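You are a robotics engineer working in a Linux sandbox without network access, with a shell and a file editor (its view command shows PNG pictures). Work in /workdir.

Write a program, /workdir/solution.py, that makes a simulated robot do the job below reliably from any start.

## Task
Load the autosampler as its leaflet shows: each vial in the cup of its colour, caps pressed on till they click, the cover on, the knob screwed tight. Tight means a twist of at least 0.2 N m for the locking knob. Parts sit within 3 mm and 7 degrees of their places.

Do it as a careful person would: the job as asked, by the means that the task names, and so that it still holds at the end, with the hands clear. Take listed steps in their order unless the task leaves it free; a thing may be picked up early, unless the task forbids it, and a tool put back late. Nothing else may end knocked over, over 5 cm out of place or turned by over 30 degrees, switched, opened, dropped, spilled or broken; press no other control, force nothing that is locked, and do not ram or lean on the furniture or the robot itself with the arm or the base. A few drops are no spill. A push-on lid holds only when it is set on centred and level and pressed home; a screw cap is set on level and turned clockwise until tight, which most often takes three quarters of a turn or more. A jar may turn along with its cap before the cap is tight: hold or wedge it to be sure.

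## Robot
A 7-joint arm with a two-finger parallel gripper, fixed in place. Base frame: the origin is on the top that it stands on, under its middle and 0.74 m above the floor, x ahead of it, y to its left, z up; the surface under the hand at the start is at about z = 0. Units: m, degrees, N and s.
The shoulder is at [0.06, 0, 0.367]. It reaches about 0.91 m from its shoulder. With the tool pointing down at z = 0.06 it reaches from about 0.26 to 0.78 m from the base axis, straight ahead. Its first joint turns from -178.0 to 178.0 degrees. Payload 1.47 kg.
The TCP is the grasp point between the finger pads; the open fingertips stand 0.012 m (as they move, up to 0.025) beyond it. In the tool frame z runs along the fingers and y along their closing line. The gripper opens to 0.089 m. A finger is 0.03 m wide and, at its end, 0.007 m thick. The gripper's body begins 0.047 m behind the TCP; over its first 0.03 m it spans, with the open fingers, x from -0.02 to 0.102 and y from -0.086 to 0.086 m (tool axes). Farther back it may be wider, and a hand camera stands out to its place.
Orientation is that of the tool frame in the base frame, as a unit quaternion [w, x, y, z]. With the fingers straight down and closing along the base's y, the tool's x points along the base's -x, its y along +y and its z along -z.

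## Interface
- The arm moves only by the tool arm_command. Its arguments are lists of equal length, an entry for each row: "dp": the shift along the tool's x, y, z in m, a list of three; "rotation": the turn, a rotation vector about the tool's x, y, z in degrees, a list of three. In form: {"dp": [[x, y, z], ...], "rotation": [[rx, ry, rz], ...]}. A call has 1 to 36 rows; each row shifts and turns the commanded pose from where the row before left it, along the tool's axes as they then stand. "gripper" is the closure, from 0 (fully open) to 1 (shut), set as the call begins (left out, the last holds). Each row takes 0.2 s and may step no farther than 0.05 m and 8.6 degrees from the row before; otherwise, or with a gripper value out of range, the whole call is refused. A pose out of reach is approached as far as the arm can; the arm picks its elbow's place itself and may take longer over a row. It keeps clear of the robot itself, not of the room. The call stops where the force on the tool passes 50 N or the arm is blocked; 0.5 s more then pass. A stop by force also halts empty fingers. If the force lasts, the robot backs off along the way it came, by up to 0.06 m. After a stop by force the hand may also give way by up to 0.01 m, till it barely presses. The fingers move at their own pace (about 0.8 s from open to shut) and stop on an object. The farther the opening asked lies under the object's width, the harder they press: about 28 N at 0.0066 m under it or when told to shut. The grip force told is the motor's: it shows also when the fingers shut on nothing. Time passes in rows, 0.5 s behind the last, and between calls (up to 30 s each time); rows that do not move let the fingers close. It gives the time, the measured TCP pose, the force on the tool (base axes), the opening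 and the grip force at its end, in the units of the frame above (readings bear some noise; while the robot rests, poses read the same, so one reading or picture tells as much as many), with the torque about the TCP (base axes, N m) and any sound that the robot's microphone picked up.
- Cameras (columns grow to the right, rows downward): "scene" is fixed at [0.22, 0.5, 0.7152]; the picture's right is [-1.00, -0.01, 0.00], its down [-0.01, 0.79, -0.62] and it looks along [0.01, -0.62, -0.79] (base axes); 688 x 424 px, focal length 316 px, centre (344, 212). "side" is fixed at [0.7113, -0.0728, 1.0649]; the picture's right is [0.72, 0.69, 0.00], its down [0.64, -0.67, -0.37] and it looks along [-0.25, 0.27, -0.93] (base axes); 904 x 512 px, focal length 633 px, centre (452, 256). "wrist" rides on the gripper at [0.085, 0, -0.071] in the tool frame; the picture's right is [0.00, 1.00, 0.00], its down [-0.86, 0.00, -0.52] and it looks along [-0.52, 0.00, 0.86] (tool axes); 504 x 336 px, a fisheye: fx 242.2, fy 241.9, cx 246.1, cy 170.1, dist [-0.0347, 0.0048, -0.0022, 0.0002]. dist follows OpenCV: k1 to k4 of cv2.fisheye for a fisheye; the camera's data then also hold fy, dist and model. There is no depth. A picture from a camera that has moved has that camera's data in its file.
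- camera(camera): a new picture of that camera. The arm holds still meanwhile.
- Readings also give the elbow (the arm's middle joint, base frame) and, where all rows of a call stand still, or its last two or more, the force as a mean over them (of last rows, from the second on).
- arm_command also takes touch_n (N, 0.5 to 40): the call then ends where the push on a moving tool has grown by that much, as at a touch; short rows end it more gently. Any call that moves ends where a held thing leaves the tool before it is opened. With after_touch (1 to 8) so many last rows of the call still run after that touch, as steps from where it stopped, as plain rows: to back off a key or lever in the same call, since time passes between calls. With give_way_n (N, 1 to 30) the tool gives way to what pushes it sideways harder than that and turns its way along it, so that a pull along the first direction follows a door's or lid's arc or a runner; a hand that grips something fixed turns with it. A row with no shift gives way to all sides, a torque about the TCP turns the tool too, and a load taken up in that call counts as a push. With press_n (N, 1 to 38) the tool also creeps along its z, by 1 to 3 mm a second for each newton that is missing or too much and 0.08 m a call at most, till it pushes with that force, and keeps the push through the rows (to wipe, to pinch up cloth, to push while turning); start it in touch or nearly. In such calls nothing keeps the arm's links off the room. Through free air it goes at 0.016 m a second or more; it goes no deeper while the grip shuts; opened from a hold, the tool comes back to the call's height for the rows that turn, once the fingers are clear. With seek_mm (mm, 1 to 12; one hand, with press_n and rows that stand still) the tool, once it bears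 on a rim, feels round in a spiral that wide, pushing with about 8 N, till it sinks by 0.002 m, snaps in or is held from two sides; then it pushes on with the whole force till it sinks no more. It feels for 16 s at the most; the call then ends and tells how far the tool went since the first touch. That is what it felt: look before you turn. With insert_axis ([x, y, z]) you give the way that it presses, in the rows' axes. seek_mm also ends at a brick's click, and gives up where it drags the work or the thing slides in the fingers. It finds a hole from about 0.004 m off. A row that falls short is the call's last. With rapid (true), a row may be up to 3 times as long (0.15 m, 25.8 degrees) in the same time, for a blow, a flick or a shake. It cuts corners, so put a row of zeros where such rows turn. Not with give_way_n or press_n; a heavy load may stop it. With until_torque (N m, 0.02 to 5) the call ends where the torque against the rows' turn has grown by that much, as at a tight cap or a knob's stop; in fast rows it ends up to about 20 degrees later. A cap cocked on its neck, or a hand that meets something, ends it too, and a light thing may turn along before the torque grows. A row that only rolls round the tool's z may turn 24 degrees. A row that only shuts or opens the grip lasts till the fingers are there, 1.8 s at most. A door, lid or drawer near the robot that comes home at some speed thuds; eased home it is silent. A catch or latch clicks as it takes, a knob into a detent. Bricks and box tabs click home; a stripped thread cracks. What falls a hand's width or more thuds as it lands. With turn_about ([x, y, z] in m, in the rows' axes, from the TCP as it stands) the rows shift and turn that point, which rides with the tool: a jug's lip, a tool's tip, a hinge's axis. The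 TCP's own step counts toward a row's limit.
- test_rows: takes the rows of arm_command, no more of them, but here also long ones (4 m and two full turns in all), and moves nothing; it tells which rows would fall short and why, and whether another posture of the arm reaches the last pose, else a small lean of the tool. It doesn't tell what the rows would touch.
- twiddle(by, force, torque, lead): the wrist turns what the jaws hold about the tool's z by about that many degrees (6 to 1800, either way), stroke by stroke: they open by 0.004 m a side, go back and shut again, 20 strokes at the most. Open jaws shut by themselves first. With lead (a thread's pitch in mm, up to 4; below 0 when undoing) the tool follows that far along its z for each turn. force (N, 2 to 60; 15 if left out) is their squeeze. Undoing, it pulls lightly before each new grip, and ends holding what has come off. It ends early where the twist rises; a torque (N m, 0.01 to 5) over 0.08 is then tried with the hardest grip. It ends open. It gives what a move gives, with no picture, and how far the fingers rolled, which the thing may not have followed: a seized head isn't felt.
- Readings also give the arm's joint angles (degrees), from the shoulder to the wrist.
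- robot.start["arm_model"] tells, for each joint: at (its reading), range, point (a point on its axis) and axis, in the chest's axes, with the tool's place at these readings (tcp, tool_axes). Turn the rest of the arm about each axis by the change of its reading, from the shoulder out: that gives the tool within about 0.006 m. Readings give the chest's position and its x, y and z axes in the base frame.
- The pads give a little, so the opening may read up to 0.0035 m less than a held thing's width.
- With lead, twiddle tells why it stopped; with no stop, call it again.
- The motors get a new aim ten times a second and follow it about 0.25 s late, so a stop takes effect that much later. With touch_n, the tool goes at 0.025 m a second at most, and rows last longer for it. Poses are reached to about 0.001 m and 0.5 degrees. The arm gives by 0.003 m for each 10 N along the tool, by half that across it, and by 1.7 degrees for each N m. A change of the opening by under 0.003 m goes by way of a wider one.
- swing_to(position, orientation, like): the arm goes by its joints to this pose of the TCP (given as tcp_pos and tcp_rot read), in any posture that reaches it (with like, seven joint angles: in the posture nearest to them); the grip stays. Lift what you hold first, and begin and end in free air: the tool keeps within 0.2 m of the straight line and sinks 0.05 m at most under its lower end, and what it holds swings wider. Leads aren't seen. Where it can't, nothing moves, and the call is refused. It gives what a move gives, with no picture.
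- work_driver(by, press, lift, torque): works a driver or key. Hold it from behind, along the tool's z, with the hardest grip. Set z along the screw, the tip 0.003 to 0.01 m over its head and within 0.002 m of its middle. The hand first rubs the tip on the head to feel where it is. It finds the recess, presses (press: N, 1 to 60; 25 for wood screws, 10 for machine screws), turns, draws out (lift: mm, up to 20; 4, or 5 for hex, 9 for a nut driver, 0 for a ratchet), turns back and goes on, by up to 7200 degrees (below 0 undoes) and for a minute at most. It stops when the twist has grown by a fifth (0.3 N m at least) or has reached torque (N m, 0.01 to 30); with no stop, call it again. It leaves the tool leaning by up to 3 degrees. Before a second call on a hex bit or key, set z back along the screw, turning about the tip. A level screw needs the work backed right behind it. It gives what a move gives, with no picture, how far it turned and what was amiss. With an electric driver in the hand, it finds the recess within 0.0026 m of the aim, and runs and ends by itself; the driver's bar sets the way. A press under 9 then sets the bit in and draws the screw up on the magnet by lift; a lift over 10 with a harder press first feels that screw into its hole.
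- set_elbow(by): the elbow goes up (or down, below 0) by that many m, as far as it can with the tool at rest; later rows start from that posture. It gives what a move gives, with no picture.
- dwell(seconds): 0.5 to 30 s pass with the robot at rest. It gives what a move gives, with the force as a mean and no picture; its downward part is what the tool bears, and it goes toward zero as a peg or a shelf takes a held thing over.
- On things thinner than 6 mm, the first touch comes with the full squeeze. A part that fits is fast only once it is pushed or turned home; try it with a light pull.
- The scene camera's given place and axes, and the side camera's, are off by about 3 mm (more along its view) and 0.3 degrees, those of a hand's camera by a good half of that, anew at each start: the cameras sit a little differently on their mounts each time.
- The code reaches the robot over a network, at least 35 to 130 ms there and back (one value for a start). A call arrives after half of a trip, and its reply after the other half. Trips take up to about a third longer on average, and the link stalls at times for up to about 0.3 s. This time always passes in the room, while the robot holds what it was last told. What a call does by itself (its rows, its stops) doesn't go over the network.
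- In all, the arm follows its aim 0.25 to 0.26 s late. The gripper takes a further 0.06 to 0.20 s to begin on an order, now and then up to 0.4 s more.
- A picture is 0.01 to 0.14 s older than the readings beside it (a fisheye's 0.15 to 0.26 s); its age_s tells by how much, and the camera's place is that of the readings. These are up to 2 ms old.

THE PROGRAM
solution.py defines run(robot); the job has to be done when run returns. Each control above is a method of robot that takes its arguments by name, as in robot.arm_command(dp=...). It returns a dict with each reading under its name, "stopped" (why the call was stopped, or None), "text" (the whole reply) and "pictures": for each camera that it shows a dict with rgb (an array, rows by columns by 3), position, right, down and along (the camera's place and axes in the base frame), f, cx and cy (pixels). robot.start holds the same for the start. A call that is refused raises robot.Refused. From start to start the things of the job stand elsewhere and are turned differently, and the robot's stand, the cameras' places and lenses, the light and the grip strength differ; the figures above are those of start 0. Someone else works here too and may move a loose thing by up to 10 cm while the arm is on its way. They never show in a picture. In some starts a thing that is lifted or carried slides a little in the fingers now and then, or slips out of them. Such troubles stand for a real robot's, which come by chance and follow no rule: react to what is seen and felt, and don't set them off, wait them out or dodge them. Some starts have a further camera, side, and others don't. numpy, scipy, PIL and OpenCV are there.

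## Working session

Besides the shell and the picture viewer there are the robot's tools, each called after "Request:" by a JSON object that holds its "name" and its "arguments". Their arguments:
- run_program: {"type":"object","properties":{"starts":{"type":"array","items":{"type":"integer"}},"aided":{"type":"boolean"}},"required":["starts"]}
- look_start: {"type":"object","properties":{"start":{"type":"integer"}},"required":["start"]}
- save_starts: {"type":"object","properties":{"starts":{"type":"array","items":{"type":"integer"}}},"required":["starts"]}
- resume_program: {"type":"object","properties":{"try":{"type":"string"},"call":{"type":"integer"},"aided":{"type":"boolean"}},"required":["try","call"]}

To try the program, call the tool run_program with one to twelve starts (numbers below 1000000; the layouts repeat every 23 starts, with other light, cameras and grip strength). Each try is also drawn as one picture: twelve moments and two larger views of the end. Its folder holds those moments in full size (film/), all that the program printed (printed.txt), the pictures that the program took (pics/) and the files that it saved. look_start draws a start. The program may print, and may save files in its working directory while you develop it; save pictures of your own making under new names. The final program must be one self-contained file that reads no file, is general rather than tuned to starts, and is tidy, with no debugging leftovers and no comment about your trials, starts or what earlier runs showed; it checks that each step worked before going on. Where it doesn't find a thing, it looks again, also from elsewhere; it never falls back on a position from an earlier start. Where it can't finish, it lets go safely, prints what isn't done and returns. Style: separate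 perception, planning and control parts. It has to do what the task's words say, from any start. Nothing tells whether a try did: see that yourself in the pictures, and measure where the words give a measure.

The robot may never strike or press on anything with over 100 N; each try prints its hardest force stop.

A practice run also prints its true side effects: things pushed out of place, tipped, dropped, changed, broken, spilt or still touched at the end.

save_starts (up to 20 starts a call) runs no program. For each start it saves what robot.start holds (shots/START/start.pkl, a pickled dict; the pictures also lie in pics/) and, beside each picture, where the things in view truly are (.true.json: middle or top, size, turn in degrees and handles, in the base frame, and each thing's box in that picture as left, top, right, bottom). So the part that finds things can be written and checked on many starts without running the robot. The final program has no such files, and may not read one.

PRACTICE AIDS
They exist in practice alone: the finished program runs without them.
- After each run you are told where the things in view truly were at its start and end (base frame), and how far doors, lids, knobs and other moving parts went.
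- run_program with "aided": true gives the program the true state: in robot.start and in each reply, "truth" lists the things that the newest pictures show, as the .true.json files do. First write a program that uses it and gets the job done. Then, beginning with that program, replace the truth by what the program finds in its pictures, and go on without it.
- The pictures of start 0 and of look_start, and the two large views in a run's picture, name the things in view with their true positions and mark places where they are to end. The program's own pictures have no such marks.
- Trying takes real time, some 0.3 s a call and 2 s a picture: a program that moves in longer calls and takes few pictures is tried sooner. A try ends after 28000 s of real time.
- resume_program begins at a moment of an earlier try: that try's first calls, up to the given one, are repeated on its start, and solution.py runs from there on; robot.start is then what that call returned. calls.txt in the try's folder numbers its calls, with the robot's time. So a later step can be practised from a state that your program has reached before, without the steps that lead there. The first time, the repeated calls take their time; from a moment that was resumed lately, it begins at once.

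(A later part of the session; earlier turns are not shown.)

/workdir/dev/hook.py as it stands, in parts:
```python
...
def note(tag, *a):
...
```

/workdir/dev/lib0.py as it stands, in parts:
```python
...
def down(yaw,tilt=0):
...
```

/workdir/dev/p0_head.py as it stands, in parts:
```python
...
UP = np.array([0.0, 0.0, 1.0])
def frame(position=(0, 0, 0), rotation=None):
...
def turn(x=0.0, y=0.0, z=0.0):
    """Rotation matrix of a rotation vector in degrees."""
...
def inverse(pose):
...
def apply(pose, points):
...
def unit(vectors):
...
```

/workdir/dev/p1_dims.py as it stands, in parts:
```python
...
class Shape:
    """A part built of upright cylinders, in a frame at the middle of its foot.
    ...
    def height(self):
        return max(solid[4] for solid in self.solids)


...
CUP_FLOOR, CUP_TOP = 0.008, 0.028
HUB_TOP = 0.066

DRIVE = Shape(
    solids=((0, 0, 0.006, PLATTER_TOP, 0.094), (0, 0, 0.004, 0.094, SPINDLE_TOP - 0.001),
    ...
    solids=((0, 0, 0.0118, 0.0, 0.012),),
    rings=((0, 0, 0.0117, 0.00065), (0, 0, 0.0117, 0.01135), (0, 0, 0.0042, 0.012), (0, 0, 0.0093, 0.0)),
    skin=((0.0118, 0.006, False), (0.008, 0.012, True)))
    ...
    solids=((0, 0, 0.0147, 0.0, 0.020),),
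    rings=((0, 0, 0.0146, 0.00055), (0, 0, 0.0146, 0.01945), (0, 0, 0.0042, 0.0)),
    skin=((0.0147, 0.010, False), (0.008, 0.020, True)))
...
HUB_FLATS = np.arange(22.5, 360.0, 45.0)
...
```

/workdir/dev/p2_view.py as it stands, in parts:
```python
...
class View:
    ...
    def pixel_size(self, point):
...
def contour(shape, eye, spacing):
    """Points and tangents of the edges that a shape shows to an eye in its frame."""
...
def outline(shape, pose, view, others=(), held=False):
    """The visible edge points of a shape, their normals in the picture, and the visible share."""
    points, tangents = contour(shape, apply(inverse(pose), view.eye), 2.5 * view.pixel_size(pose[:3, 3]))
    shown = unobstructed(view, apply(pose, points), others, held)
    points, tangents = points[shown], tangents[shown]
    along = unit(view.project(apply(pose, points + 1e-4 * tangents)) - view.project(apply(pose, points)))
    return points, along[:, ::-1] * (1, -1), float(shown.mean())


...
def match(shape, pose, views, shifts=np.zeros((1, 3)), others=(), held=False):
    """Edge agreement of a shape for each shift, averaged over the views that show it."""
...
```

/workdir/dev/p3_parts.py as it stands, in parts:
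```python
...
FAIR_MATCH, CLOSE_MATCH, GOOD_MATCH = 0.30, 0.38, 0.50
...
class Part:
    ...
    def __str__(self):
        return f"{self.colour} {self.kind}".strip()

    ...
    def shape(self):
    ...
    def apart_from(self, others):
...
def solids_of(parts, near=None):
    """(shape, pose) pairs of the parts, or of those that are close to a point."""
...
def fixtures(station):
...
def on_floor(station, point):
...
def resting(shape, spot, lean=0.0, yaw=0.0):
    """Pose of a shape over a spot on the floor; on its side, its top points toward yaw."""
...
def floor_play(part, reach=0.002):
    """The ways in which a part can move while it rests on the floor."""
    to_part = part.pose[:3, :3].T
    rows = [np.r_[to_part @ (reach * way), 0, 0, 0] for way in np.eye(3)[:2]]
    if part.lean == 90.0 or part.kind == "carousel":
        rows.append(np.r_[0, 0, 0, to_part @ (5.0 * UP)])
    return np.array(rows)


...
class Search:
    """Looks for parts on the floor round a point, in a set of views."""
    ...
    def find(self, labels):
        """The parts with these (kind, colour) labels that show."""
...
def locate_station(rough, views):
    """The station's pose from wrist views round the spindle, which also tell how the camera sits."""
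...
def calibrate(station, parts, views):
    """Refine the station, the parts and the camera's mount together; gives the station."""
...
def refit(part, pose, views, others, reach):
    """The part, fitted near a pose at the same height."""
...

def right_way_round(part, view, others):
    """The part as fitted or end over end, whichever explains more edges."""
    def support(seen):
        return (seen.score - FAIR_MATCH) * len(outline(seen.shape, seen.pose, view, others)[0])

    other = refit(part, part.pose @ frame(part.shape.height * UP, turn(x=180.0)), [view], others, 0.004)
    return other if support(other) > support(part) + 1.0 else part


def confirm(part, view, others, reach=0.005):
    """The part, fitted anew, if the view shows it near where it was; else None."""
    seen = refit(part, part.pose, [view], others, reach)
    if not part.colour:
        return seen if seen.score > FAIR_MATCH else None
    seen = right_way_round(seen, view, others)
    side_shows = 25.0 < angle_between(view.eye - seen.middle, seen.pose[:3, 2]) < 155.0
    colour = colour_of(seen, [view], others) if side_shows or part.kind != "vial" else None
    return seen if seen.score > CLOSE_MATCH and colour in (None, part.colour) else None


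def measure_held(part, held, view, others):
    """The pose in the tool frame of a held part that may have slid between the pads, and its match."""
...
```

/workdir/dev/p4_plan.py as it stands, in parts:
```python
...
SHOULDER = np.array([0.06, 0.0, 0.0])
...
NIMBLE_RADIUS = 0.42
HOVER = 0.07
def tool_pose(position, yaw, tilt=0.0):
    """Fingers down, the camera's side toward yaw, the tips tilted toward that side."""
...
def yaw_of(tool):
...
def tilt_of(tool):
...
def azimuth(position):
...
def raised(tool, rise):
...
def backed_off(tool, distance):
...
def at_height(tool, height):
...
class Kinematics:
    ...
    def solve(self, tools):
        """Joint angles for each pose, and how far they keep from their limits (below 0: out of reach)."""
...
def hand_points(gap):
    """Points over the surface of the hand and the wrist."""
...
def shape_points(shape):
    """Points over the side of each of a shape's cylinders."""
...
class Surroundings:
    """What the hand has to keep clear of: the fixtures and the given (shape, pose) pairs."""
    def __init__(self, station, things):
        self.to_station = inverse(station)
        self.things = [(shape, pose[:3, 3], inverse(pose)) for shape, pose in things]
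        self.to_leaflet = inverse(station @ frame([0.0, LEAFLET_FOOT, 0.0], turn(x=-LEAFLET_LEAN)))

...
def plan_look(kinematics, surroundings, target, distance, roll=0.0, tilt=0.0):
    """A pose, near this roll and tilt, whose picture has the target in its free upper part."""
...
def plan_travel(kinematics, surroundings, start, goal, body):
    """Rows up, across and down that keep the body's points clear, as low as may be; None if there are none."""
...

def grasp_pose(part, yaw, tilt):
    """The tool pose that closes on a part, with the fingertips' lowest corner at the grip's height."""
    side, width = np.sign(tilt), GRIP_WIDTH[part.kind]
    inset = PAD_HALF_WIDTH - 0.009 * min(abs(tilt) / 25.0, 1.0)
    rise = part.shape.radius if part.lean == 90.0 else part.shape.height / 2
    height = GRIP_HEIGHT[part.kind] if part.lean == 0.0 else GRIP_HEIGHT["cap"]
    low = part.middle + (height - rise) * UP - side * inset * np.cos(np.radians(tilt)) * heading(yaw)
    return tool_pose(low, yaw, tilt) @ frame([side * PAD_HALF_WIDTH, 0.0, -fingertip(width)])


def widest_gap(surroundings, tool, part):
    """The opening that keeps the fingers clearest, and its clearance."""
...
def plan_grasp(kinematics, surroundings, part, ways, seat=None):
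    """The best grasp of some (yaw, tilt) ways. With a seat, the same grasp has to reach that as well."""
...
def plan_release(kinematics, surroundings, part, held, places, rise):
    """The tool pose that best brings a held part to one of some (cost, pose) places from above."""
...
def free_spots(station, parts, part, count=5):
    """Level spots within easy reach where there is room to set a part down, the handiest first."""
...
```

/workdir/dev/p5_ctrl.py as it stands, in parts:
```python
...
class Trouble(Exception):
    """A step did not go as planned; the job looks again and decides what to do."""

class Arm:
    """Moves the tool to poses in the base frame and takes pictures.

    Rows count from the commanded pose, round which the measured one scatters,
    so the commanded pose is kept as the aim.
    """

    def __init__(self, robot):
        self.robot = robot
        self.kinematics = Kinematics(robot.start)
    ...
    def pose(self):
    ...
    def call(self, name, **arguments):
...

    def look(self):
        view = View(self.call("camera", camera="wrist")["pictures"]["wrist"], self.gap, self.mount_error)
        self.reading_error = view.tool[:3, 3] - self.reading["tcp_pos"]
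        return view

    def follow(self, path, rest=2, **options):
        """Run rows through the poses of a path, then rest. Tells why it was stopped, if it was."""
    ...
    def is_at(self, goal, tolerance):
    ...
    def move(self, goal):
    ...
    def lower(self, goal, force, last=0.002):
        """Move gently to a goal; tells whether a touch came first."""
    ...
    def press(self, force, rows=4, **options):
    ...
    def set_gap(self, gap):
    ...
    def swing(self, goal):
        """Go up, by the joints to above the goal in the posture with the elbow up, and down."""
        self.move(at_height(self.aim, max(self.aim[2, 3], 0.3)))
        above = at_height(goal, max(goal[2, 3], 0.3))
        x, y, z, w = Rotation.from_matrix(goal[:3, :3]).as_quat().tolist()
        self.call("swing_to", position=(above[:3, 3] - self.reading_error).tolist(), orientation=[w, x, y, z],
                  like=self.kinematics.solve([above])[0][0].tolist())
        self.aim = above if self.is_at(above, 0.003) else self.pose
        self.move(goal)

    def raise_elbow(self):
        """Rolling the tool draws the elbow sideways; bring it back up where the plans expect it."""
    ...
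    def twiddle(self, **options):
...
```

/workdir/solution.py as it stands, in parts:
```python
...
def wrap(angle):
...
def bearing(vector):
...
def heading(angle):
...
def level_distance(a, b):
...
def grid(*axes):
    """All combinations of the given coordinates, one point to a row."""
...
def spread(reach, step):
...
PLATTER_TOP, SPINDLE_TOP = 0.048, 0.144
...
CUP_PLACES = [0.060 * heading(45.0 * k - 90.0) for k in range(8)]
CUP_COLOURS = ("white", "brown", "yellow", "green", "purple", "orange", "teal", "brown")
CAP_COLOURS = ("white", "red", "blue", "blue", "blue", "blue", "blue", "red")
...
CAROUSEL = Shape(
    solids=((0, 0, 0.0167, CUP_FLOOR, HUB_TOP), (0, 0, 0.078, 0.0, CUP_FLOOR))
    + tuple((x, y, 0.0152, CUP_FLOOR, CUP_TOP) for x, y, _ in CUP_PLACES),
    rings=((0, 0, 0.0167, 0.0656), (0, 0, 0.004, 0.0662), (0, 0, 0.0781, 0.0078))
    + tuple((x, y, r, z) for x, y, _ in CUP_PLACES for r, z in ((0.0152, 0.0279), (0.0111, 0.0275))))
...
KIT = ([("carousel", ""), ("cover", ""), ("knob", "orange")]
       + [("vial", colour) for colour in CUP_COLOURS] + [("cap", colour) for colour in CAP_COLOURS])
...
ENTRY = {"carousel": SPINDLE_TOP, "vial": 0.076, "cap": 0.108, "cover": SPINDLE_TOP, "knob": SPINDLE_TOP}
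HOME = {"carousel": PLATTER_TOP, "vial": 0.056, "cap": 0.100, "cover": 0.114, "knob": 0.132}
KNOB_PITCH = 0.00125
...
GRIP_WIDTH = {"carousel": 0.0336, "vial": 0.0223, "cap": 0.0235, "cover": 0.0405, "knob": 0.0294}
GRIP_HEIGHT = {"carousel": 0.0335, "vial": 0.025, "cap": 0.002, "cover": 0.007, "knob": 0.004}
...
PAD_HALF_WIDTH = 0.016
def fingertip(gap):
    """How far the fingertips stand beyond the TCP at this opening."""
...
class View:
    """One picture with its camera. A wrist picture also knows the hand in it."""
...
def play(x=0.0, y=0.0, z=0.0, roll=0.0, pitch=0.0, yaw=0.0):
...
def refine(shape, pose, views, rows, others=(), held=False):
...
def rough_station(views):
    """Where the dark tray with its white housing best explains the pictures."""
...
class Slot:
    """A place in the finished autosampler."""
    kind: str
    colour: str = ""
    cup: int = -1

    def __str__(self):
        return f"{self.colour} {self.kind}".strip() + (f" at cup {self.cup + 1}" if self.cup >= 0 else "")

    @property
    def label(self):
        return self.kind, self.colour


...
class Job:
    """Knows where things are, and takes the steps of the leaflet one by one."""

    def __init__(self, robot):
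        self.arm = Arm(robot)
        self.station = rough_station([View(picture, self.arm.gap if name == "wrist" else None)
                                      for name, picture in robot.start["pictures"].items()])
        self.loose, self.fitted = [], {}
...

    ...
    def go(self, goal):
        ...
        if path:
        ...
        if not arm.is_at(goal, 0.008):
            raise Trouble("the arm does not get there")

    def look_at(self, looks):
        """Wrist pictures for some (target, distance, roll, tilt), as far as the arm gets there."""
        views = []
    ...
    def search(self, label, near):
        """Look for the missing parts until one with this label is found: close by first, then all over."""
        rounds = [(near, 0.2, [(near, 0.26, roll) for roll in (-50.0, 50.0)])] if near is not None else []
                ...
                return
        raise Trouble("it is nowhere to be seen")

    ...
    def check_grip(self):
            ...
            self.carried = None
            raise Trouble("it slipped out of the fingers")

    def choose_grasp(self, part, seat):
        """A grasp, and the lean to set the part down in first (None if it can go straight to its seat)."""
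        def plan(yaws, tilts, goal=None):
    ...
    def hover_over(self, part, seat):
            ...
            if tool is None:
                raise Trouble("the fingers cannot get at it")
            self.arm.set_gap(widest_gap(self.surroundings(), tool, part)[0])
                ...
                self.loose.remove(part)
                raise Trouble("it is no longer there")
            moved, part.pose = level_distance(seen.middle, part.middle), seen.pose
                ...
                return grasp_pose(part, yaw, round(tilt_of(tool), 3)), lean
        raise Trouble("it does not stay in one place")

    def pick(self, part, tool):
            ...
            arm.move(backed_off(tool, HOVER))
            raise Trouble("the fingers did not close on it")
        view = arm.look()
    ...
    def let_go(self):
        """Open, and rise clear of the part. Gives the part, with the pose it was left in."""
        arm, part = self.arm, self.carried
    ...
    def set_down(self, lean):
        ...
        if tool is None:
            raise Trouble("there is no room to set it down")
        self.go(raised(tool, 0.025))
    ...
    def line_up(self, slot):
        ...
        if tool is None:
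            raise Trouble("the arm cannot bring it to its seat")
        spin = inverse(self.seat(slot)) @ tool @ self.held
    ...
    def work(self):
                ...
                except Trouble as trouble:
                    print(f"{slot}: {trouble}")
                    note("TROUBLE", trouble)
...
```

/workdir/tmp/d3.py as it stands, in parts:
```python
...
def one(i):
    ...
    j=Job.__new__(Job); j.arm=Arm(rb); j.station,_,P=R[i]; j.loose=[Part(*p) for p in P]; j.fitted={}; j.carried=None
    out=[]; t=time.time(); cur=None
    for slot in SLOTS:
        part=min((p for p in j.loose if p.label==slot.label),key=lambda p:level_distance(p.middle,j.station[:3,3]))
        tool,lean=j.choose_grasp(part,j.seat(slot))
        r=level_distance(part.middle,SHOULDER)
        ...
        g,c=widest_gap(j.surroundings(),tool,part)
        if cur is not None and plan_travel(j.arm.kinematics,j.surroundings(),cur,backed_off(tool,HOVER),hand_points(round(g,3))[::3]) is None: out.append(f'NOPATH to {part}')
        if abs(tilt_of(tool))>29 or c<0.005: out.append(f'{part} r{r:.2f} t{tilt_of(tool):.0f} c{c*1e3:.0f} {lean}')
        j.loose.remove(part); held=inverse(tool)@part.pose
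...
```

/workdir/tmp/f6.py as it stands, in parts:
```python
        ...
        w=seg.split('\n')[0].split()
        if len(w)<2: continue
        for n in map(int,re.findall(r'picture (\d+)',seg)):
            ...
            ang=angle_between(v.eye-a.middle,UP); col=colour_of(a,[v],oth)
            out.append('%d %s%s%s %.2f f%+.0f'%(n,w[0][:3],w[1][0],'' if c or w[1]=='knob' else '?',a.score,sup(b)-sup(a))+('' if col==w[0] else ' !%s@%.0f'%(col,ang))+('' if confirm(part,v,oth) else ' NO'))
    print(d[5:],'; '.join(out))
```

```bash
cd /workdir && python3 - <<'E'
def sub(path,a,b):
    s=open(path).read(); assert s.count(a)==1,(path,a,s.count(a)); open(path,'w').write(s.replace(a,b))
sub('dev/p1_dims.py',"return max(solid[4] for solid in self.solids)","return max((solid[4] for solid in self.solids), default=0.0)")
sub('dev/p2_view.py',"""    points, tangents = contour(shape, apply(inverse(pose), view.eye), 2.5 * view.pixel_size(pose[:3, 3]))
""","""    spacing = 2.5 * view.pixel_size(apply(pose, shape.height / 2 * UP))
    points, tangents = contour(shape, apply(inverse(pose), view.eye), spacing)
""")
E
OMP_NUM_THREADS=1 python3 tmp/f6.py runs/019_start0 runs/020_start{1,3,4,5,7}
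```

```text
019_start0 21 whiv 0.50 f+7; 24 brov 0.68 f-3; 27 yelv 0.85 f-3; 30 grev 0.64 f+3; 33 purv 0.63 f-2; 36 orav 0.66 f-8; 39 teav 0.69 f-1; 42 brov 0.69 f-0; 45 whic 0.76 f-3; 48 redc 0.92 f+2; 51 bluc 0.89 f+0; 54 bluc 0.91 f+4; 57 bluc 0.90 f+2; 60 bluc 0.90 f+1; 63 bluc? 0.08 f-4 !white@10 NO; 65 bluc? 0.89 f+2; 68 redc? 0.01 f-4 !white@9 NO; 70 redc? 0.92 f+2; 76 orak 0.89 f-3; 77 orak 0.78 f-7
020_start1 21 whiv 0.83 f-5 !None@7; 24 whiv? 0.49 f-5; 25 whiv 0.73 f-6 !purple@32 NO; 28 whiv 0.79 f-6 !purple@29 NO; 31 whiv 0.29 f-6 !None@32 NO; 32 whiv 0.29 f-6 !None@32 NO; 33 whiv 0.30 f-6 !None@33 NO
020_start3 21 whiv 0.84 f-3 !None@21; 23 whiv 0.73 f-9; 26 brov 0.65 f+2; 29 yelv 0.77 f-9; 32 grev 0.75 f-6; 35 purv 0.73 f-3; 38 orav 0.81 f-15; 41 teav 0.80 f-5; 44 brov 0.81 f-6; 47 whic 0.68 f-8; 50 redc? 0.87 f-4; 53 bluc 0.88 f-5; 56 bluc? 0.87 f-7; 59 bluc 0.87 f-6; 62 bluc 0.89 f+2; 63 bluc 0.92 f-3; 78 bluc 0.88 f+6; 82 bluc 0.73 f+7; 87 bluc 0.77 f+13; 92 bluc 0.78 f+15; 93 bluc 0.80 f+15
020_start4 26 whiv 0.57 f+1; 29 brov 0.79 f-4; 32 yelv 0.75 f-3; 35 grev 0.90 f+7 !None@2; 48 grev 0.87 f+6 !None@2; 61 grev 0.92 f+5 !None@1; 74 grev 0.90 f+5 !None@1
020_start5 21 whiv 0.70 f-9; 24 brov 0.67 f-2; 27 yelv 0.82 f-3; 30 grev 0.57 f+8; 33 purv 0.76 f-2; 36 orav 0.82 f-2; 39 teav 0.60 f+3; 42 brov 0.56 f+0; 45 whic 0.82 f-3; 48 redc? 0.96 f-7; 50 redc? 0.91 f+2; 53 bluc 0.89 f-2; 56 bluc? 0.89 f-3; 59 bluc 0.91 f+1; 62 bluc 0.93 f+3; 65 bluc 0.94 f-0; 67 bluc 0.92 f+2; 70 redc 0.92 f+2; 76 orak 0.92 f-4; 77 orak 0.03 f-4 !None@17 NO; 78 orak 0.91 f-3; 79 orak 0.65 f-7
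020_start7 21 whiv 0.77 f-4; 24 brov 0.69 f-2; 27 yelv 0.71 f-5; 30 grev 0.81 f-3; 33 purv 0.71 f-4; 36 orav 0.83 f-5; 39 teav 0.72 f-7; 42 brov 0.80 f-4; 45 whic 0.93 f-6; 48 redc? 0.92 f+2; 50 redc? 0.91 f+2; 53 bluc 0.92 f-0; 56 bluc? 0.91 f+1; 59 bluc 0.92 f+4; 62 bluc 0.90 f-2; 65 bluc 0.90 f+1; 68 redc 0.92 f-2; 74 orak 0.91 f-3; 75 orak 0.39 f-7 !None@62; 76 orak 0.90 f-3; 77 orak 0.78 f-4
```

```bash
cd /workdir && python3 - <<'E'
def sub(path,a,b):
    s=open(path).read(); assert s.count(a)==1,(path,a,s.count(a)); open(path,'w').write(s.replace(a,b))
p='dev/p1_dims.py'
sub(p,"(0, 0, 0.0042, 0.012), (0, 0, 0.0093, 0.0)),","(0, 0, CENTRE_MARK, 0.012)),")
sub(p,"(0, 0, 0.0146, 0.01945), (0, 0, 0.0042, 0.0)),","(0, 0, 0.0146, 0.01945)),")
sub(p,"HUB_TOP = 0.066\n","HUB_TOP = 0.066\nCENTRE_MARK = 0.0042  # radius of the septum in a cap's top and of the hole in the knob's foot\n")
p='dev/p3_parts.py'
s=open(p).read()
a=s.index("def right_way_round("); b=s.index("def confirm(")
s=s[:a]+'''def centre_mark(part, view):
    """How clearly a ring shows in the middle of the end that faces the camera."""
    z = part.shape.height * (apply(inverse(part.pose), view.eye)[2] > 0)
    return float(match(Shape((), ((0, 0, CENTRE_MARK, z),)), part.pose, [view])[0])


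def right_way_round(part, view, others):
    """The part as it was fitted, or end over end if the view tells so."""
    other = replace(part, pose=part.pose @ frame(part.shape.height * UP, turn(x=180.0)))
    if part.kind == "vial":
        other = refit(other, other.pose, [view], others, 0.004)
        return other if part.lean == 90.0 and other.score > part.score + 0.05 else part
    facing = unit(view.eye - part.middle) @ part.pose[:3, 2]
    top_shows = (centre_mark(part, view) > 0.45) == (part.kind == "cap")
    return other if abs(facing) > 0.35 and top_shows != (facing > 0) else part


'''+s[b:]
open(p,'w').write(s)
s=open('tmp/f6.py').read()
s=s.replace("sup(b)-sup(a))","100*centre_mark(a,v))").replace("if len(w)<2: continue","if len(w)<2 or w[1]=='vial': continue")
open('tmp/f6.py','w').write(s)
E
OMP_NUM_THREADS=1 python3 tmp/f6.py runs/019_start0 runs/020_start{3,5,7}
```

```text
019_start0 45 whic 0.76 f+94; 48 redc 0.92 f+98; 51 bluc 0.89 f+98; 54 bluc 0.91 f+98; 57 bluc 0.90 f+97; 60 bluc 0.90 f+98; 63 bluc? 0.08 f+6 !white@10 NO; 65 bluc? 0.89 f+98; 68 redc? 0.01 f+1 !white@9 NO; 70 redc? 0.92 f+98; 76 orak 0.89 f+1; 77 orak 0.78 f-2
020_start3 47 whic 0.68 f+92; 50 redc? 0.87 f+98; 53 bluc 0.88 f+97; 56 bluc? 0.87 f+97; 59 bluc 0.87 f+97; 62 bluc 0.89 f+92; 63 bluc 0.92 f+96; 78 bluc 0.88 f+95; 82 bluc 0.73 f+36; 87 bluc 0.77 f+32; 92 bluc 0.78 f+43; 93 bluc 0.80 f+46
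020_start5 45 whic 0.82 f+91; 48 redc? 0.96 f+97; 50 redc? 0.91 f+97; 53 bluc 0.89 f+98; 56 bluc? 0.89 f+97; 59 bluc 0.91 f+97; 62 bluc 0.93 f+98; 65 bluc 0.94 f+98; 67 bluc 0.92 f+98; 70 redc 0.92 f+97; 76 orak 0.92 f+1; 77 orak 0.03 f+0 !None@17 NO; 78 orak 0.91 f-1; 79 orak 0.65 f-8
020_start7 45 whic 0.93 f+94; 48 redc? 0.92 f+97; 50 redc? 0.91 f+98; 53 bluc 0.92 f+98; 56 bluc? 0.91 f+98; 59 bluc 0.92 f+97; 62 bluc 0.90 f+98; 65 bluc 0.90 f+98; 68 redc 0.92 f+98; 74 orak 0.91 f+1; 75 orak 0.39 f+19 !None@62; 76 orak 0.90 f+2; 77 orak 0.78 f+10
```

```bash
cd /workdir && python3 - <<'E'
def sub(path,a,b):
    s=open(path).read(); assert s.count(a)==1,(path,a,s.count(a)); open(path,'w').write(s.replace(a,b))
sub('dev/p3_parts.py',"centre_mark(part, view) > 0.45","centre_mark(part, view) > 0.65")
p='dev/p4_plan.py'
sub(p,'''def grasp_pose(part, yaw, tilt):''','''def waiting_pose(toward, height):
    """A pose in free air, toward a point, that the arm reaches with ease."""
    return tool_pose(SHOULDER + NIMBLE_RADIUS * heading(azimuth(toward)) + height * UP, azimuth(toward))


def plan_route(kinematics, surroundings, start, goal, body):
    """Rows to a goal: straight there, or else by way of a pose in front of the station."""
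    path = plan_travel(kinematics, surroundings, start, goal, body)
    for height in (0.24, 0.33):
        if path is None:
            between = waiting_pose(surroundings.station[:3, 3], height)
            legs = [plan_travel(kinematics, surroundings, *ends, body) for ends in ((start, between), (between, goal))]
            path = legs[0] + legs[1] if all(legs) else None
    return path


def grasp_pose(part, yaw, tilt):''')
sub(p,"        self.to_station = inverse(station)\n","        self.station, self.to_station = station, inverse(station)\n")
sub(p,"inset = PAD_HALF_WIDTH - 0.009 * min(abs(tilt) / 25.0, 1.0)","inset = PAD_HALF_WIDTH - 0.009 * min(abs(tilt) / 25.0, 1.0)")
E
cat > dev/p6_job.py <<'E'
# =============================================================================
# The job
# =============================================================================

# Looks at the spindle as (distance, roll, tilt), and spots to look at in the station's frame.
SPINDLE_LOOKS = ((0.30, 0, 0), (0.21, -130, 10), (0.21, -45, -15), (0.21, 45, 15), (0.21, 130, -10))
BENCH_SPOTS = ((-0.3, 0.0), (-0.27, -0.25), (0.0, -0.25), (0.27, -0.25), (0.36, 0.02))
OUTER_SPOTS = ((-0.45, 0.15), (-0.45, -0.2), (-0.25, -0.4), (0.0, 0.08), (0.25, -0.4), (0.45, -0.2), (0.45, 0.15))
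EVERY_YAW = np.arange(0.0, 360.0, 7.5)
RIGHTING_TILT = 52.0
ATTEMPTS = 8
# How far above home a part may stop and still count as entered.
SLACK = {"carousel": 0.0025, "vial": 0.0025, "cap": 0.0055, "cover": 0.0025, "knob": 0.009}


@dataclass(frozen=True)
class Slot:
    """A place in the finished autosampler."""
    kind: str
    colour: str = ""
    cup: int = -1

    def __str__(self):
        return f"{self.colour} {self.kind}".strip() + (f" at cup {self.cup + 1}" if self.cup >= 0 else "")

    @property
    def label(self):
        return self.kind, self.colour


CAROUSEL_SLOT = Slot("carousel")
SLOTS = ([CAROUSEL_SLOT] + [Slot("vial", colour, k) for k, colour in enumerate(CUP_COLOURS)]
         + [Slot("cap", colour, k) for k, colour in enumerate(CAP_COLOURS)] + [Slot("cover"), Slot("knob", "orange")])


class Job:
    """Knows where things are, and takes the steps of the leaflet one by one."""

    def __init__(self, robot):
        self.arm = Arm(robot)
        self.first_views = [View(picture, self.arm.gap if name == "wrist" else None)
                            for name, picture in robot.start["pictures"].items()]
        self.station = None
        self.loose, self.fitted = [], {}
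        self.carried, self.held = None, None
        self.lost_near = None

    # ---- What is where

    def parts(self, without=None):
        return [part for part in self.loose + list(self.fitted.values()) if part is not without]

    def missing(self, known):
        return list((Counter(KIT) - Counter(part.label for part in known)).elements())

    def surroundings(self):
        return Surroundings(self.station, solids_of(self.parts()))

    def occluders(self, part):
        return fixtures(self.station) + solids_of(self.parts(part), part.middle)

    def seat(self, slot):
        if slot.cup < 0:
            return raised(self.station, HOME[slot.kind])
        return self.fitted[CAROUSEL_SLOT].pose @ frame(CUP_PLACES[slot.cup] + (HOME[slot.kind] - PLATTER_TOP) * UP)

    def lose(self, near, why):
        self.lost_near = on_floor(self.station, near)
        raise Trouble(why)

    # ---- Getting about and looking

    def go(self, goal):
        arm = self.arm
        body = hand_points(round(arm.gap, 3))[::3]
        if self.carried:
            body = np.concatenate([body, apply(self.held, shape_points(self.carried.shape))])
        for fresh_start in (False, True):
            if fresh_start:
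                arm.swing(waiting_pose(self.station[:3, 3], 0.33))
            arm.raise_elbow()
            arm.follow(plan_route(arm.kinematics, self.surroundings(), arm.aim, goal, body) or [])
            self.check_grip()
            if arm.is_at(goal, 0.008):
                return
        raise Trouble("the arm does not get there")

    def look_at(self, looks):
        """Wrist pictures for some (target, distance, roll, tilt), as far as the arm gets there."""
        views = []
        for look in looks:
            pose = plan_look(self.arm.kinematics, self.surroundings(), *look)
            if pose is not None:
                with contextlib.suppress(Trouble):
                    self.go(pose)
                    views.append(self.arm.look())
        return views

    def bench_looks(self, spots, roll):
        return [(apply(self.station, (x, y, 0.01)), 0.32, (-1) ** (k + turned) * roll)
                for k, (x, y) in enumerate(spots) for turned in (0, 1)]

    def find_station(self):
        """Find the station, and with it how the camera sits on its mount. Gives the views taken."""
        arm, earlier = self.arm, self.first_views
        for _ in range(3):
            self.station = rough_station(earlier)
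            spindle = apply(self.station, 0.06 * UP)
            arm.swing(waiting_pose(spindle, 0.33))
            earlier = earlier + [arm.look()]
            views = self.look_at((spindle, *look) for look in SPINDLE_LOOKS)
            station, score = locate_station(self.station, views) if views else (None, 0.0)
            note("station", round(score, 2))
            if score > CLOSE_MATCH:
                self.station, arm.mount_error = station, inverse(views[0].given) @ views[0].pose
                return views
            earlier += views
        raise Trouble("the drive is nowhere to be seen")

    def survey(self):
        views = self.find_station() + self.look_at(self.bench_looks(BENCH_SPOTS, 60.0))
        self.loose = Search(views, self.station, [], self.station[:3, 3], 0.8).find(KIT)
        self.station = calibrate(self.station, self.loose, views)
        self.arm.mount_error = inverse(views[0].given) @ views[0].pose
        note("survey", [(str(p), round(p.score, 2)) for p in self.loose if p.score < 0.6 or p.lean], self.missing(self.loose))

    def search(self, label):
        """Look for a part: where it was lost, then over the whole bench, then from other sides."""
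        near, views = self.lost_near, []
        if near is not None:
            views = self.look_at((near, 0.26, roll, -10.0) for roll in (-50.0, 50.0))
            found = Search(views, self.station, self.parts(), near, 0.2).find(self.missing(self.parts()))
            self.loose += found
            note("near", [(str(p), round(p.score, 2), p.lean, p.middle) for p in found])
        for spots, roll in ((BENCH_SPOTS, 30.0), (OUTER_SPOTS, 70.0), (BENCH_SPOTS, 110.0)):
            if any(part.label == label for part in self.loose):
                return
            views += self.look_at(self.bench_looks(spots, roll))
            fitted = list(self.fitted.values())
            found = Search(views, self.station, fitted, self.station[:3, 3], 0.8).find(self.missing(fitted))
            unseen = self.missing(fitted + found)
            self.loose = found + [part for part in self.loose if part.label in unseen and part.apart_from(found)]
            note("all over", [(str(p), round(p.score, 2), p.lean) for p in found if p.label == label], unseen)
        if not any(part.label == label for part in self.loose):
            raise Hopeless("it is nowhere to be seen")

    # ---- Picking up and setting down

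    def check_grip(self):
        if self.carried and self.arm.gap < GRIP_WIDTH[self.carried.kind] - 0.012:
            self.carried = None
            self.lose(self.arm.pose[:3, 3], "it slipped out of the fingers")

    def choose_grasp(self, part, seat):
        """A grasp, and the lean to set the part down in first (None if it can go straight to its seat)."""
        def plan(yaws, tilts, goal=None):
            return plan_grasp(self.arm.kinematics, self.surroundings(), part, grid(yaws, tilts), goal)

        if part.lean == 90.0:
            toward_foot = bearing(-part.pose[:3, 2])
            tool = plan([toward_foot], [RIGHTING_TILT])
            if tool is not None:
                return tool, 0.0
            return plan([toward_foot, toward_foot + 180.0], spread(30.0, 10.0)), 90.0
        if part.lean == 180.0:
            tool = plan(EVERY_YAW, [RIGHTING_TILT])
            return (plan(EVERY_YAW, spread(45.0, 7.5)), 180.0) if tool is None else (tool, 90.0)
        if part.colour:
            direct = plan(EVERY_YAW, [0.0])
        else:
            direct = plan(bearing(part.pose[:3, 0]) + HUB_FLATS, spread(30.0, 7.5), seat)
        if direct is not None:
            return direct, None
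        tool = plan(EVERY_YAW, spread(45.0, 7.5))
        return (plan(spread(180.0, 2.5), spread(45.0, 3.75)) if tool is None else tool), 0.0

    def hover_over(self, part, seat):
        """Stand open over a part that is seen from there. Gives what choose_grasp tells."""
        for _ in range(4):
            tool, lean = self.choose_grasp(part, seat)
            if tool is None:
                self.loose.remove(part)
                self.lose(part.middle, "the fingers cannot get at it")
            self.arm.set_gap(widest_gap(self.surroundings(), tool, part)[0])
            self.go(backed_off(tool, HOVER))
            before, seen = part.pose, confirm(part, self.arm.look(), self.occluders(part))
            if seen is None:
                self.loose.remove(part)
                self.lose(part.middle, "it is no longer there")
            note("hover", part, before, seen.pose, seen.score)
            part.pose = seen.pose
            if np.linalg.norm(part.pose[:3, 3] - before[:3, 3]) < 0.003:
                axis = 2 if part.lean == 90.0 else 0
                turned = wrap(bearing(part.pose[:3, axis]) - bearing(before[:3, axis]))
                return grasp_pose(part, yaw_of(tool) + turned, round(tilt_of(tool), 3)), lean
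        raise Trouble("it does not stay in one place")

    def pick(self, part, tool):
        arm, opening = self.arm, self.arm.gap
        arm.move(backed_off(tool, HOVER - 0.025))
        arm.lower(tool, 4.0)
        if arm.is_at(tool, 0.004):
            arm.set_gap(0.0)
        self.loose.remove(part)
        if abs(arm.gap - GRIP_WIDTH[part.kind]) > 0.003:
            arm.set_gap(opening)
            arm.move(backed_off(tool, HOVER))
            self.lose(part.middle, "the fingers did not close on it")
        view = arm.look()
        held = inverse(view.tool) @ part.pose
        held[1, 3] = 0.0
        part.pose = refine(part.shape, view.tool @ held, [view], floor_play(part, 0.001), self.occluders(part), True)
        note("picked", part, view.tool @ held, part.pose, match(part.shape, part.pose, [view], others=self.occluders(part), held=True)[0])
        self.carried, self.held = part, inverse(view.tool) @ part.pose
        if part.colour:
            self.held = self.held @ frame(rotation=turn(z=bearing(self.held[1, :3]) - 90.0))

    def let_go(self):
        """Open, and rise clear of the part. Gives the part, with the pose it was left in."""
        arm, part = self.arm, self.carried
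        part.pose, self.carried = arm.pose @ self.held, None
        arm.set_gap(GRIP_WIDTH[part.kind] + 0.010)
        arm.move(raised(arm.aim, 0.045))
        return part

    def set_down(self, lean):
        """Put the carried part on a free spot: standing, on its side or upside down."""
        arm, part, places = self.arm, self.carried, []
        body = hand_points(round(GRIP_WIDTH[part.kind], 3))
        for rank, spot in enumerate(free_spots(self.station, self.parts(), part)):
            for yaw, spin in grid(EVERY_YAW[::2], [0.0, 180.0] if lean == 90.0 else [0.0]):
                place = resting(part.shape, spot, lean, yaw) @ frame(rotation=turn(z=spin))
                drop = max(0.0, spot[2] + 0.0015 - apply(place @ inverse(self.held), body)[:, 2].min())
                if drop < 0.012 and (lean != 90.0 or abs(wrap(yaw + 180.0 - azimuth(spot))) < 40.0):
                    places.append((5.0 * rank, raised(place, drop)))
        tool = plan_release(arm.kinematics, self.surroundings(), part, self.held, places, HOVER)
        if tool is None:
            raise Hopeless("there is no room to set it down")
        self.go(raised(tool, 0.025))
        arm.lower(raised(tool, -0.002), 2.0)
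        self.check_grip()
        self.loose.append(self.let_go())
        yaw = bearing(part.pose[:3, 2 if lean == 90.0 else 0])
        part.pose = resting(part.shape, on_floor(self.station, part.middle), lean, yaw)

    def fetch(self, slot):
        """Get a part for a slot into the hand, first standing it up or moving it where that is needed."""
        for _ in range(ATTEMPTS):
            if not any(part.label == slot.label for part in self.loose):
                self.search(slot.label)
            part = min((part for part in self.loose if part.label == slot.label),
                       key=lambda part: part.lean + level_distance(part.middle, self.station[:3, 3]))
            tool, lean = self.hover_over(part, self.seat(slot))
            self.pick(part, tool)
            if lean is None:
                return
            self.set_down(lean)
        raise Trouble("it cannot be brought into a good grip")

    # ---- Fitting

    def line_up(self, slot):
        """Bring the carried part just over its seat, and see how it lies in the fingers by now.

        Gives the tool's pose for when the part is home.
        """
        arm, part = self.arm, self.carried
        rise = ENTRY[slot.kind] - HOME[slot.kind] + 0.008
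        places = [(0.0, self.seat(slot) @ frame(rotation=turn(z=yaw))) for yaw in (EVERY_YAW if part.colour else [0.0])]
        tool = plan_release(arm.kinematics, self.surroundings(), part, self.held, places, rise)
        if tool is None:
            raise Trouble("the arm cannot bring it to its seat")
        spin = inverse(self.seat(slot)) @ tool @ self.held
        self.go(raised(tool, rise))
        view = arm.look()
        self.check_grip()
        part.pose = view.tool @ self.held
        as_before = match(part.shape, part.pose, [view], others=self.occluders(part), held=True)[0]
        held, score = measure_held(part, self.held, view, self.occluders(part))
        note("held", part, self.held, held, score)
        note("  before", round(as_before, 2))
        if score > as_before + 0.15:
            self.held = held
        if slot.cup >= 0:
            carousel = self.fitted[CAROUSEL_SLOT]
            others = solids_of(self.parts(carousel) + [part]) + fixtures(self.station)
            carousel.pose = refine(CAROUSEL, carousel.pose, [view], play(0.0002, 0.0002, yaw=0.7), others)
        tool = self.seat(slot) @ spin @ inverse(self.held)
        arm.move(raised(tool, rise - 0.004))
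        return tool

    def slide_home(self, slot, tool):
        """Lower the carried part, feeling for the hole if it lands on the rim. Tells whether it got in."""
        def entered():
            return arm.pose[2, 3] < tool[2, 3] + SLACK[slot.kind]

        arm = self.arm
        for force in (3.0, 7.0):
            if not entered():
                arm.lower(at_height(arm.aim, tool[2, 3] - 0.003), force)
        if not entered():
            arm.press(8.0, rows=3, seek_mm=4.0, insert_axis=(arm.aim[:3, :3].T @ -UP).tolist())
        self.check_grip()
        return entered()

    def click_on(self, tool):
        """Press an entered cap straight down. Tells whether it was heard to snap on."""
        arm = self.arm
        for force in (7.0, 14.0):
            if not arm.heard("snap"):
                arm.lower(at_height(arm.aim, tool[2, 3] - 0.008), force)
        self.check_grip()
        return arm.heard("snap")

    def insert(self, slot):
        arm = self.arm
        arm.sounds.clear()
        for _ in range(3):
            tool = self.line_up(slot)
            entered = self.slide_home(slot, tool)
            if (arm.heard("snap") or entered and self.click_on(tool)) if slot.kind == "cap" else entered:
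                return
            note("RETRY", arm.sounds)
            arm.move(raised(tool, ENTRY[slot.kind] - HOME[slot.kind] + 0.008))
        raise Trouble("it does not go on")

    def tighten(self):
        """Run the knob down its thread until the twist holds, and leave it."""
        arm, knob, self.carried = self.arm, self.carried, None
        lowest = HOME["knob"] + GRIP_HEIGHT["knob"] + fingertip(GRIP_WIDTH["knob"]) + 0.003
        for torque in (0.3, 0.3, 0.3, 0.3, 0.24, 0.24):
            arm.move(at_height(arm.aim, max(arm.aim[2, 3], lowest)))
            tight = "torque asked for" in (arm.twiddle(by=1800, torque=torque, lead=1000 * KNOB_PITCH) or "")
            if tight:
                break
        arm.move(raised(arm.aim, 0.05))
        if not tight:
            self.lose(arm.pose[:3, 3], "it does not get tight")
        return knob

    def sits_in(self, slot, part):
        """Whether the part shows in its seat: from where the hand is, or else from two other sides."""
        part.pose, others = self.seat(slot), self.occluders(part)
        for looks in (None, [(part.middle, *look) for look in SPINDLE_LOOKS[2:4]]):
            views = self.look_at(looks) if looks else [self.arm.look()]
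            seen = refit(part, part.pose, views, others, 0.001)
            note("seated", part, part.pose, seen.pose, seen.score)
            if seen.score > FAIR_MATCH and level_distance(seen.middle, part.middle) < 0.003:
                return True
        return False

    def fill(self, slot):
        """Fetch a part for a slot, fit it, and see that it is there."""
        if self.carried:
            self.set_down(0.0)
        self.fetch(slot)
        self.insert(slot)
        part = self.tighten() if slot.kind == "knob" else self.let_go()
        if not self.sits_in(slot, part):
            self.lose(part.middle, "it did not stay in its place")
        self.fitted[slot] = part
        if slot == CAROUSEL_SLOT:
            views = self.look_at((part.middle, *look) for look in SPINDLE_LOOKS[2:4])
            part.pose = refine(CAROUSEL, part.pose, views, play(0.0005, 0.0005, yaw=2.0))
            note("carousel", part, self.seat(slot), part.pose, match(CAROUSEL, part.pose, views)[0])

    # ---- The whole

    def work(self):
        self.survey()
        for slot in SLOTS:
            for _ in range(ATTEMPTS):
                try:
                    note("SLOT", str(slot))
                    self.fill(slot)
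                    break
                except Trouble as trouble:
                    print(f"{slot}: {trouble}")
                    note("TROUBLE", trouble)
            else:
                raise Hopeless("it keeps going wrong")

    def withdraw(self):
        """End with an empty hand, well clear of everything."""
        with contextlib.suppress(Trouble, Hopeless):
            if self.carried:
                self.set_down(self.carried.lean)
        with contextlib.suppress(Trouble):
            self.arm.move(raised(self.arm.aim, 0.04))


def run(robot):
    job = Job(robot)
    try:
        job.work()
        print("The autosampler is loaded.")
    except (Trouble, Hopeless) as reason:
        print(f"Stopped, as {reason}. Not done:", ", ".join(str(slot) for slot in SLOTS if slot not in job.fitted))
    job.withdraw()
E
python3 - <<'E'
def sub(path,a,b):
    s=open(path).read(); assert s.count(a)==1,(path,a,s.count(a)); open(path,'w').write(s.replace(a,b))
p='/workdir/dev/p5_ctrl.py'
sub(p,'''class Arm:''','''class Hopeless(Exception):
    """Trying again will not help."""


class Arm:''')
sub(p,'''    def look(self):''','''    def heard(self, sound):
        return any(sound in heard for heard in self.sounds)

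    def look(self):''')
sub(p,'''        self.move(at_height(self.aim, max(self.aim[2, 3], 0.3)))
        above = at_height(goal, max(goal[2, 3], 0.3))
        x, y, z, w = Rotation.from_matrix(goal[:3, :3]).as_quat().tolist()
        self.call("swing_to", position=(above[:3, 3] - self.reading_error).tolist(), orientation=[w, x, y, z],
                  like=self.kinematics.solve([above])[0][0].tolist())
        self.aim = above if self.is_at(above, 0.003) else self.pose
        self.move(goal)
''','''        self.move(at_height(self.aim, max(self.aim[2, 3], 0.3)))
        x, y, z, w = Rotation.from_matrix(goal[:3, :3]).as_quat().tolist()
        self.call("swing_to", position=(goal[:3, 3] - self.reading_error).tolist(), orientation=[w, x, y, z],
                  like=self.kinematics.solve([goal])[0][0].tolist())
        self.aim = goal if self.is_at(goal, 0.003) else self.pose
''')
sub(p,'"""Go up, by the joints to above the goal in the posture with the elbow up, and down."""','"""Go up, and by the joints to a high goal in the posture with the elbow up."""')
E
cat > build.sh <<'E'
#!/bin/sh
# build.sh            -> final program;  build.sh dev [experiment] -> with the development log
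cd /workdir
if [ "$1" = dev ]; then cat dev/p[0-9]_*.py dev/hook.py $2 > solution.py; else cat dev/p[0-9]_*.py | grep -v '^ *note(' > solution.py; fi
python3 -m py_compile solution.py && wc -l solution.py
E
sh build.sh dev; python3 -m pyflakes solution.py 2>&1 | head; sed -i 's/plan_travel(j.arm/plan_route(j.arm/g' tmp/d3.py; python3 - <<'E'
s=open('/workdir/tmp/d3.py').read()
s=s.replace("    out=[]; t=time.time(); cur=None\n","    out=[]; t=time.time(); cur=None\n    for p in j.loose:\n        if p.kind=='cover': p.pose=frame(p.pose[:3,3],j.station[:3,:3])\n")
s=s.replace("if abs(tilt_of(tool))>29 or c<0.005:","if abs(tilt_of(tool))>29 or c<0.005 or (not part.colour and (lean is not None or abs(tilt_of(tool))>1)):")
open('/workdir/tmp/d3.py','w').write(s)
E
OMP_NUM_THREADS=1 timeout 570 python3 tmp/d3.py 2>&1 | sort -n | cut -c1-330
```

```text
1731 solution.py
python3.13: No module named pyflakes
0 8s R0.51 blue cap r0.82 t38 c8 0.0; red cap r0.82 t38 c8 0.0
1 8s R0.54 carousel r0.72 t7 c8 None
2 8s R0.46 
3 9s R0.55 carousel r0.79 t-30 c8 None
4 7s R0.55 carousel r0.74 t7 c8 None; green vial r0.81 t30 c8 0.0
5 8s R0.54 orange knob r0.82 t38 c8 0.0
6 8s R0.53 teal vial r0.81 t30 c8 0.0; brown vial r0.58 t52 c8 0.0
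7 8s R0.49 
8 8s R0.53 white vial r0.80 t30 c8 0.0
9 11s R0.55 carousel r0.74 t7 c8 None; yellow vial r0.83 t38 c8 0.0
10 11s R0.54 
11 11s R0.53 
12 9s R0.45 
13 10s R0.54 carousel r0.73 t7 c8 None; yellow vial r0.81 t30 c8 0.0
14 9s R0.51 red cap r0.82 t38 c8 0.0
15 8s R0.49 
16 8s R0.54 carousel r0.72 t7 c8 None; blue cap r0.49 t0 c4 None
17 8s R0.53 
18 10s R0.52 
19 7s R0.45 
20 7s R0.54 carousel r0.72 t7 c8 None
21 9s R0.49 red cap r0.17 t-38 c3 0.0
22 9s R0.55 carousel r0.73 t7 c8 None; orange vial r0.83 t38 c8 0.0; blue cap r0.51 t0 c3 None
```

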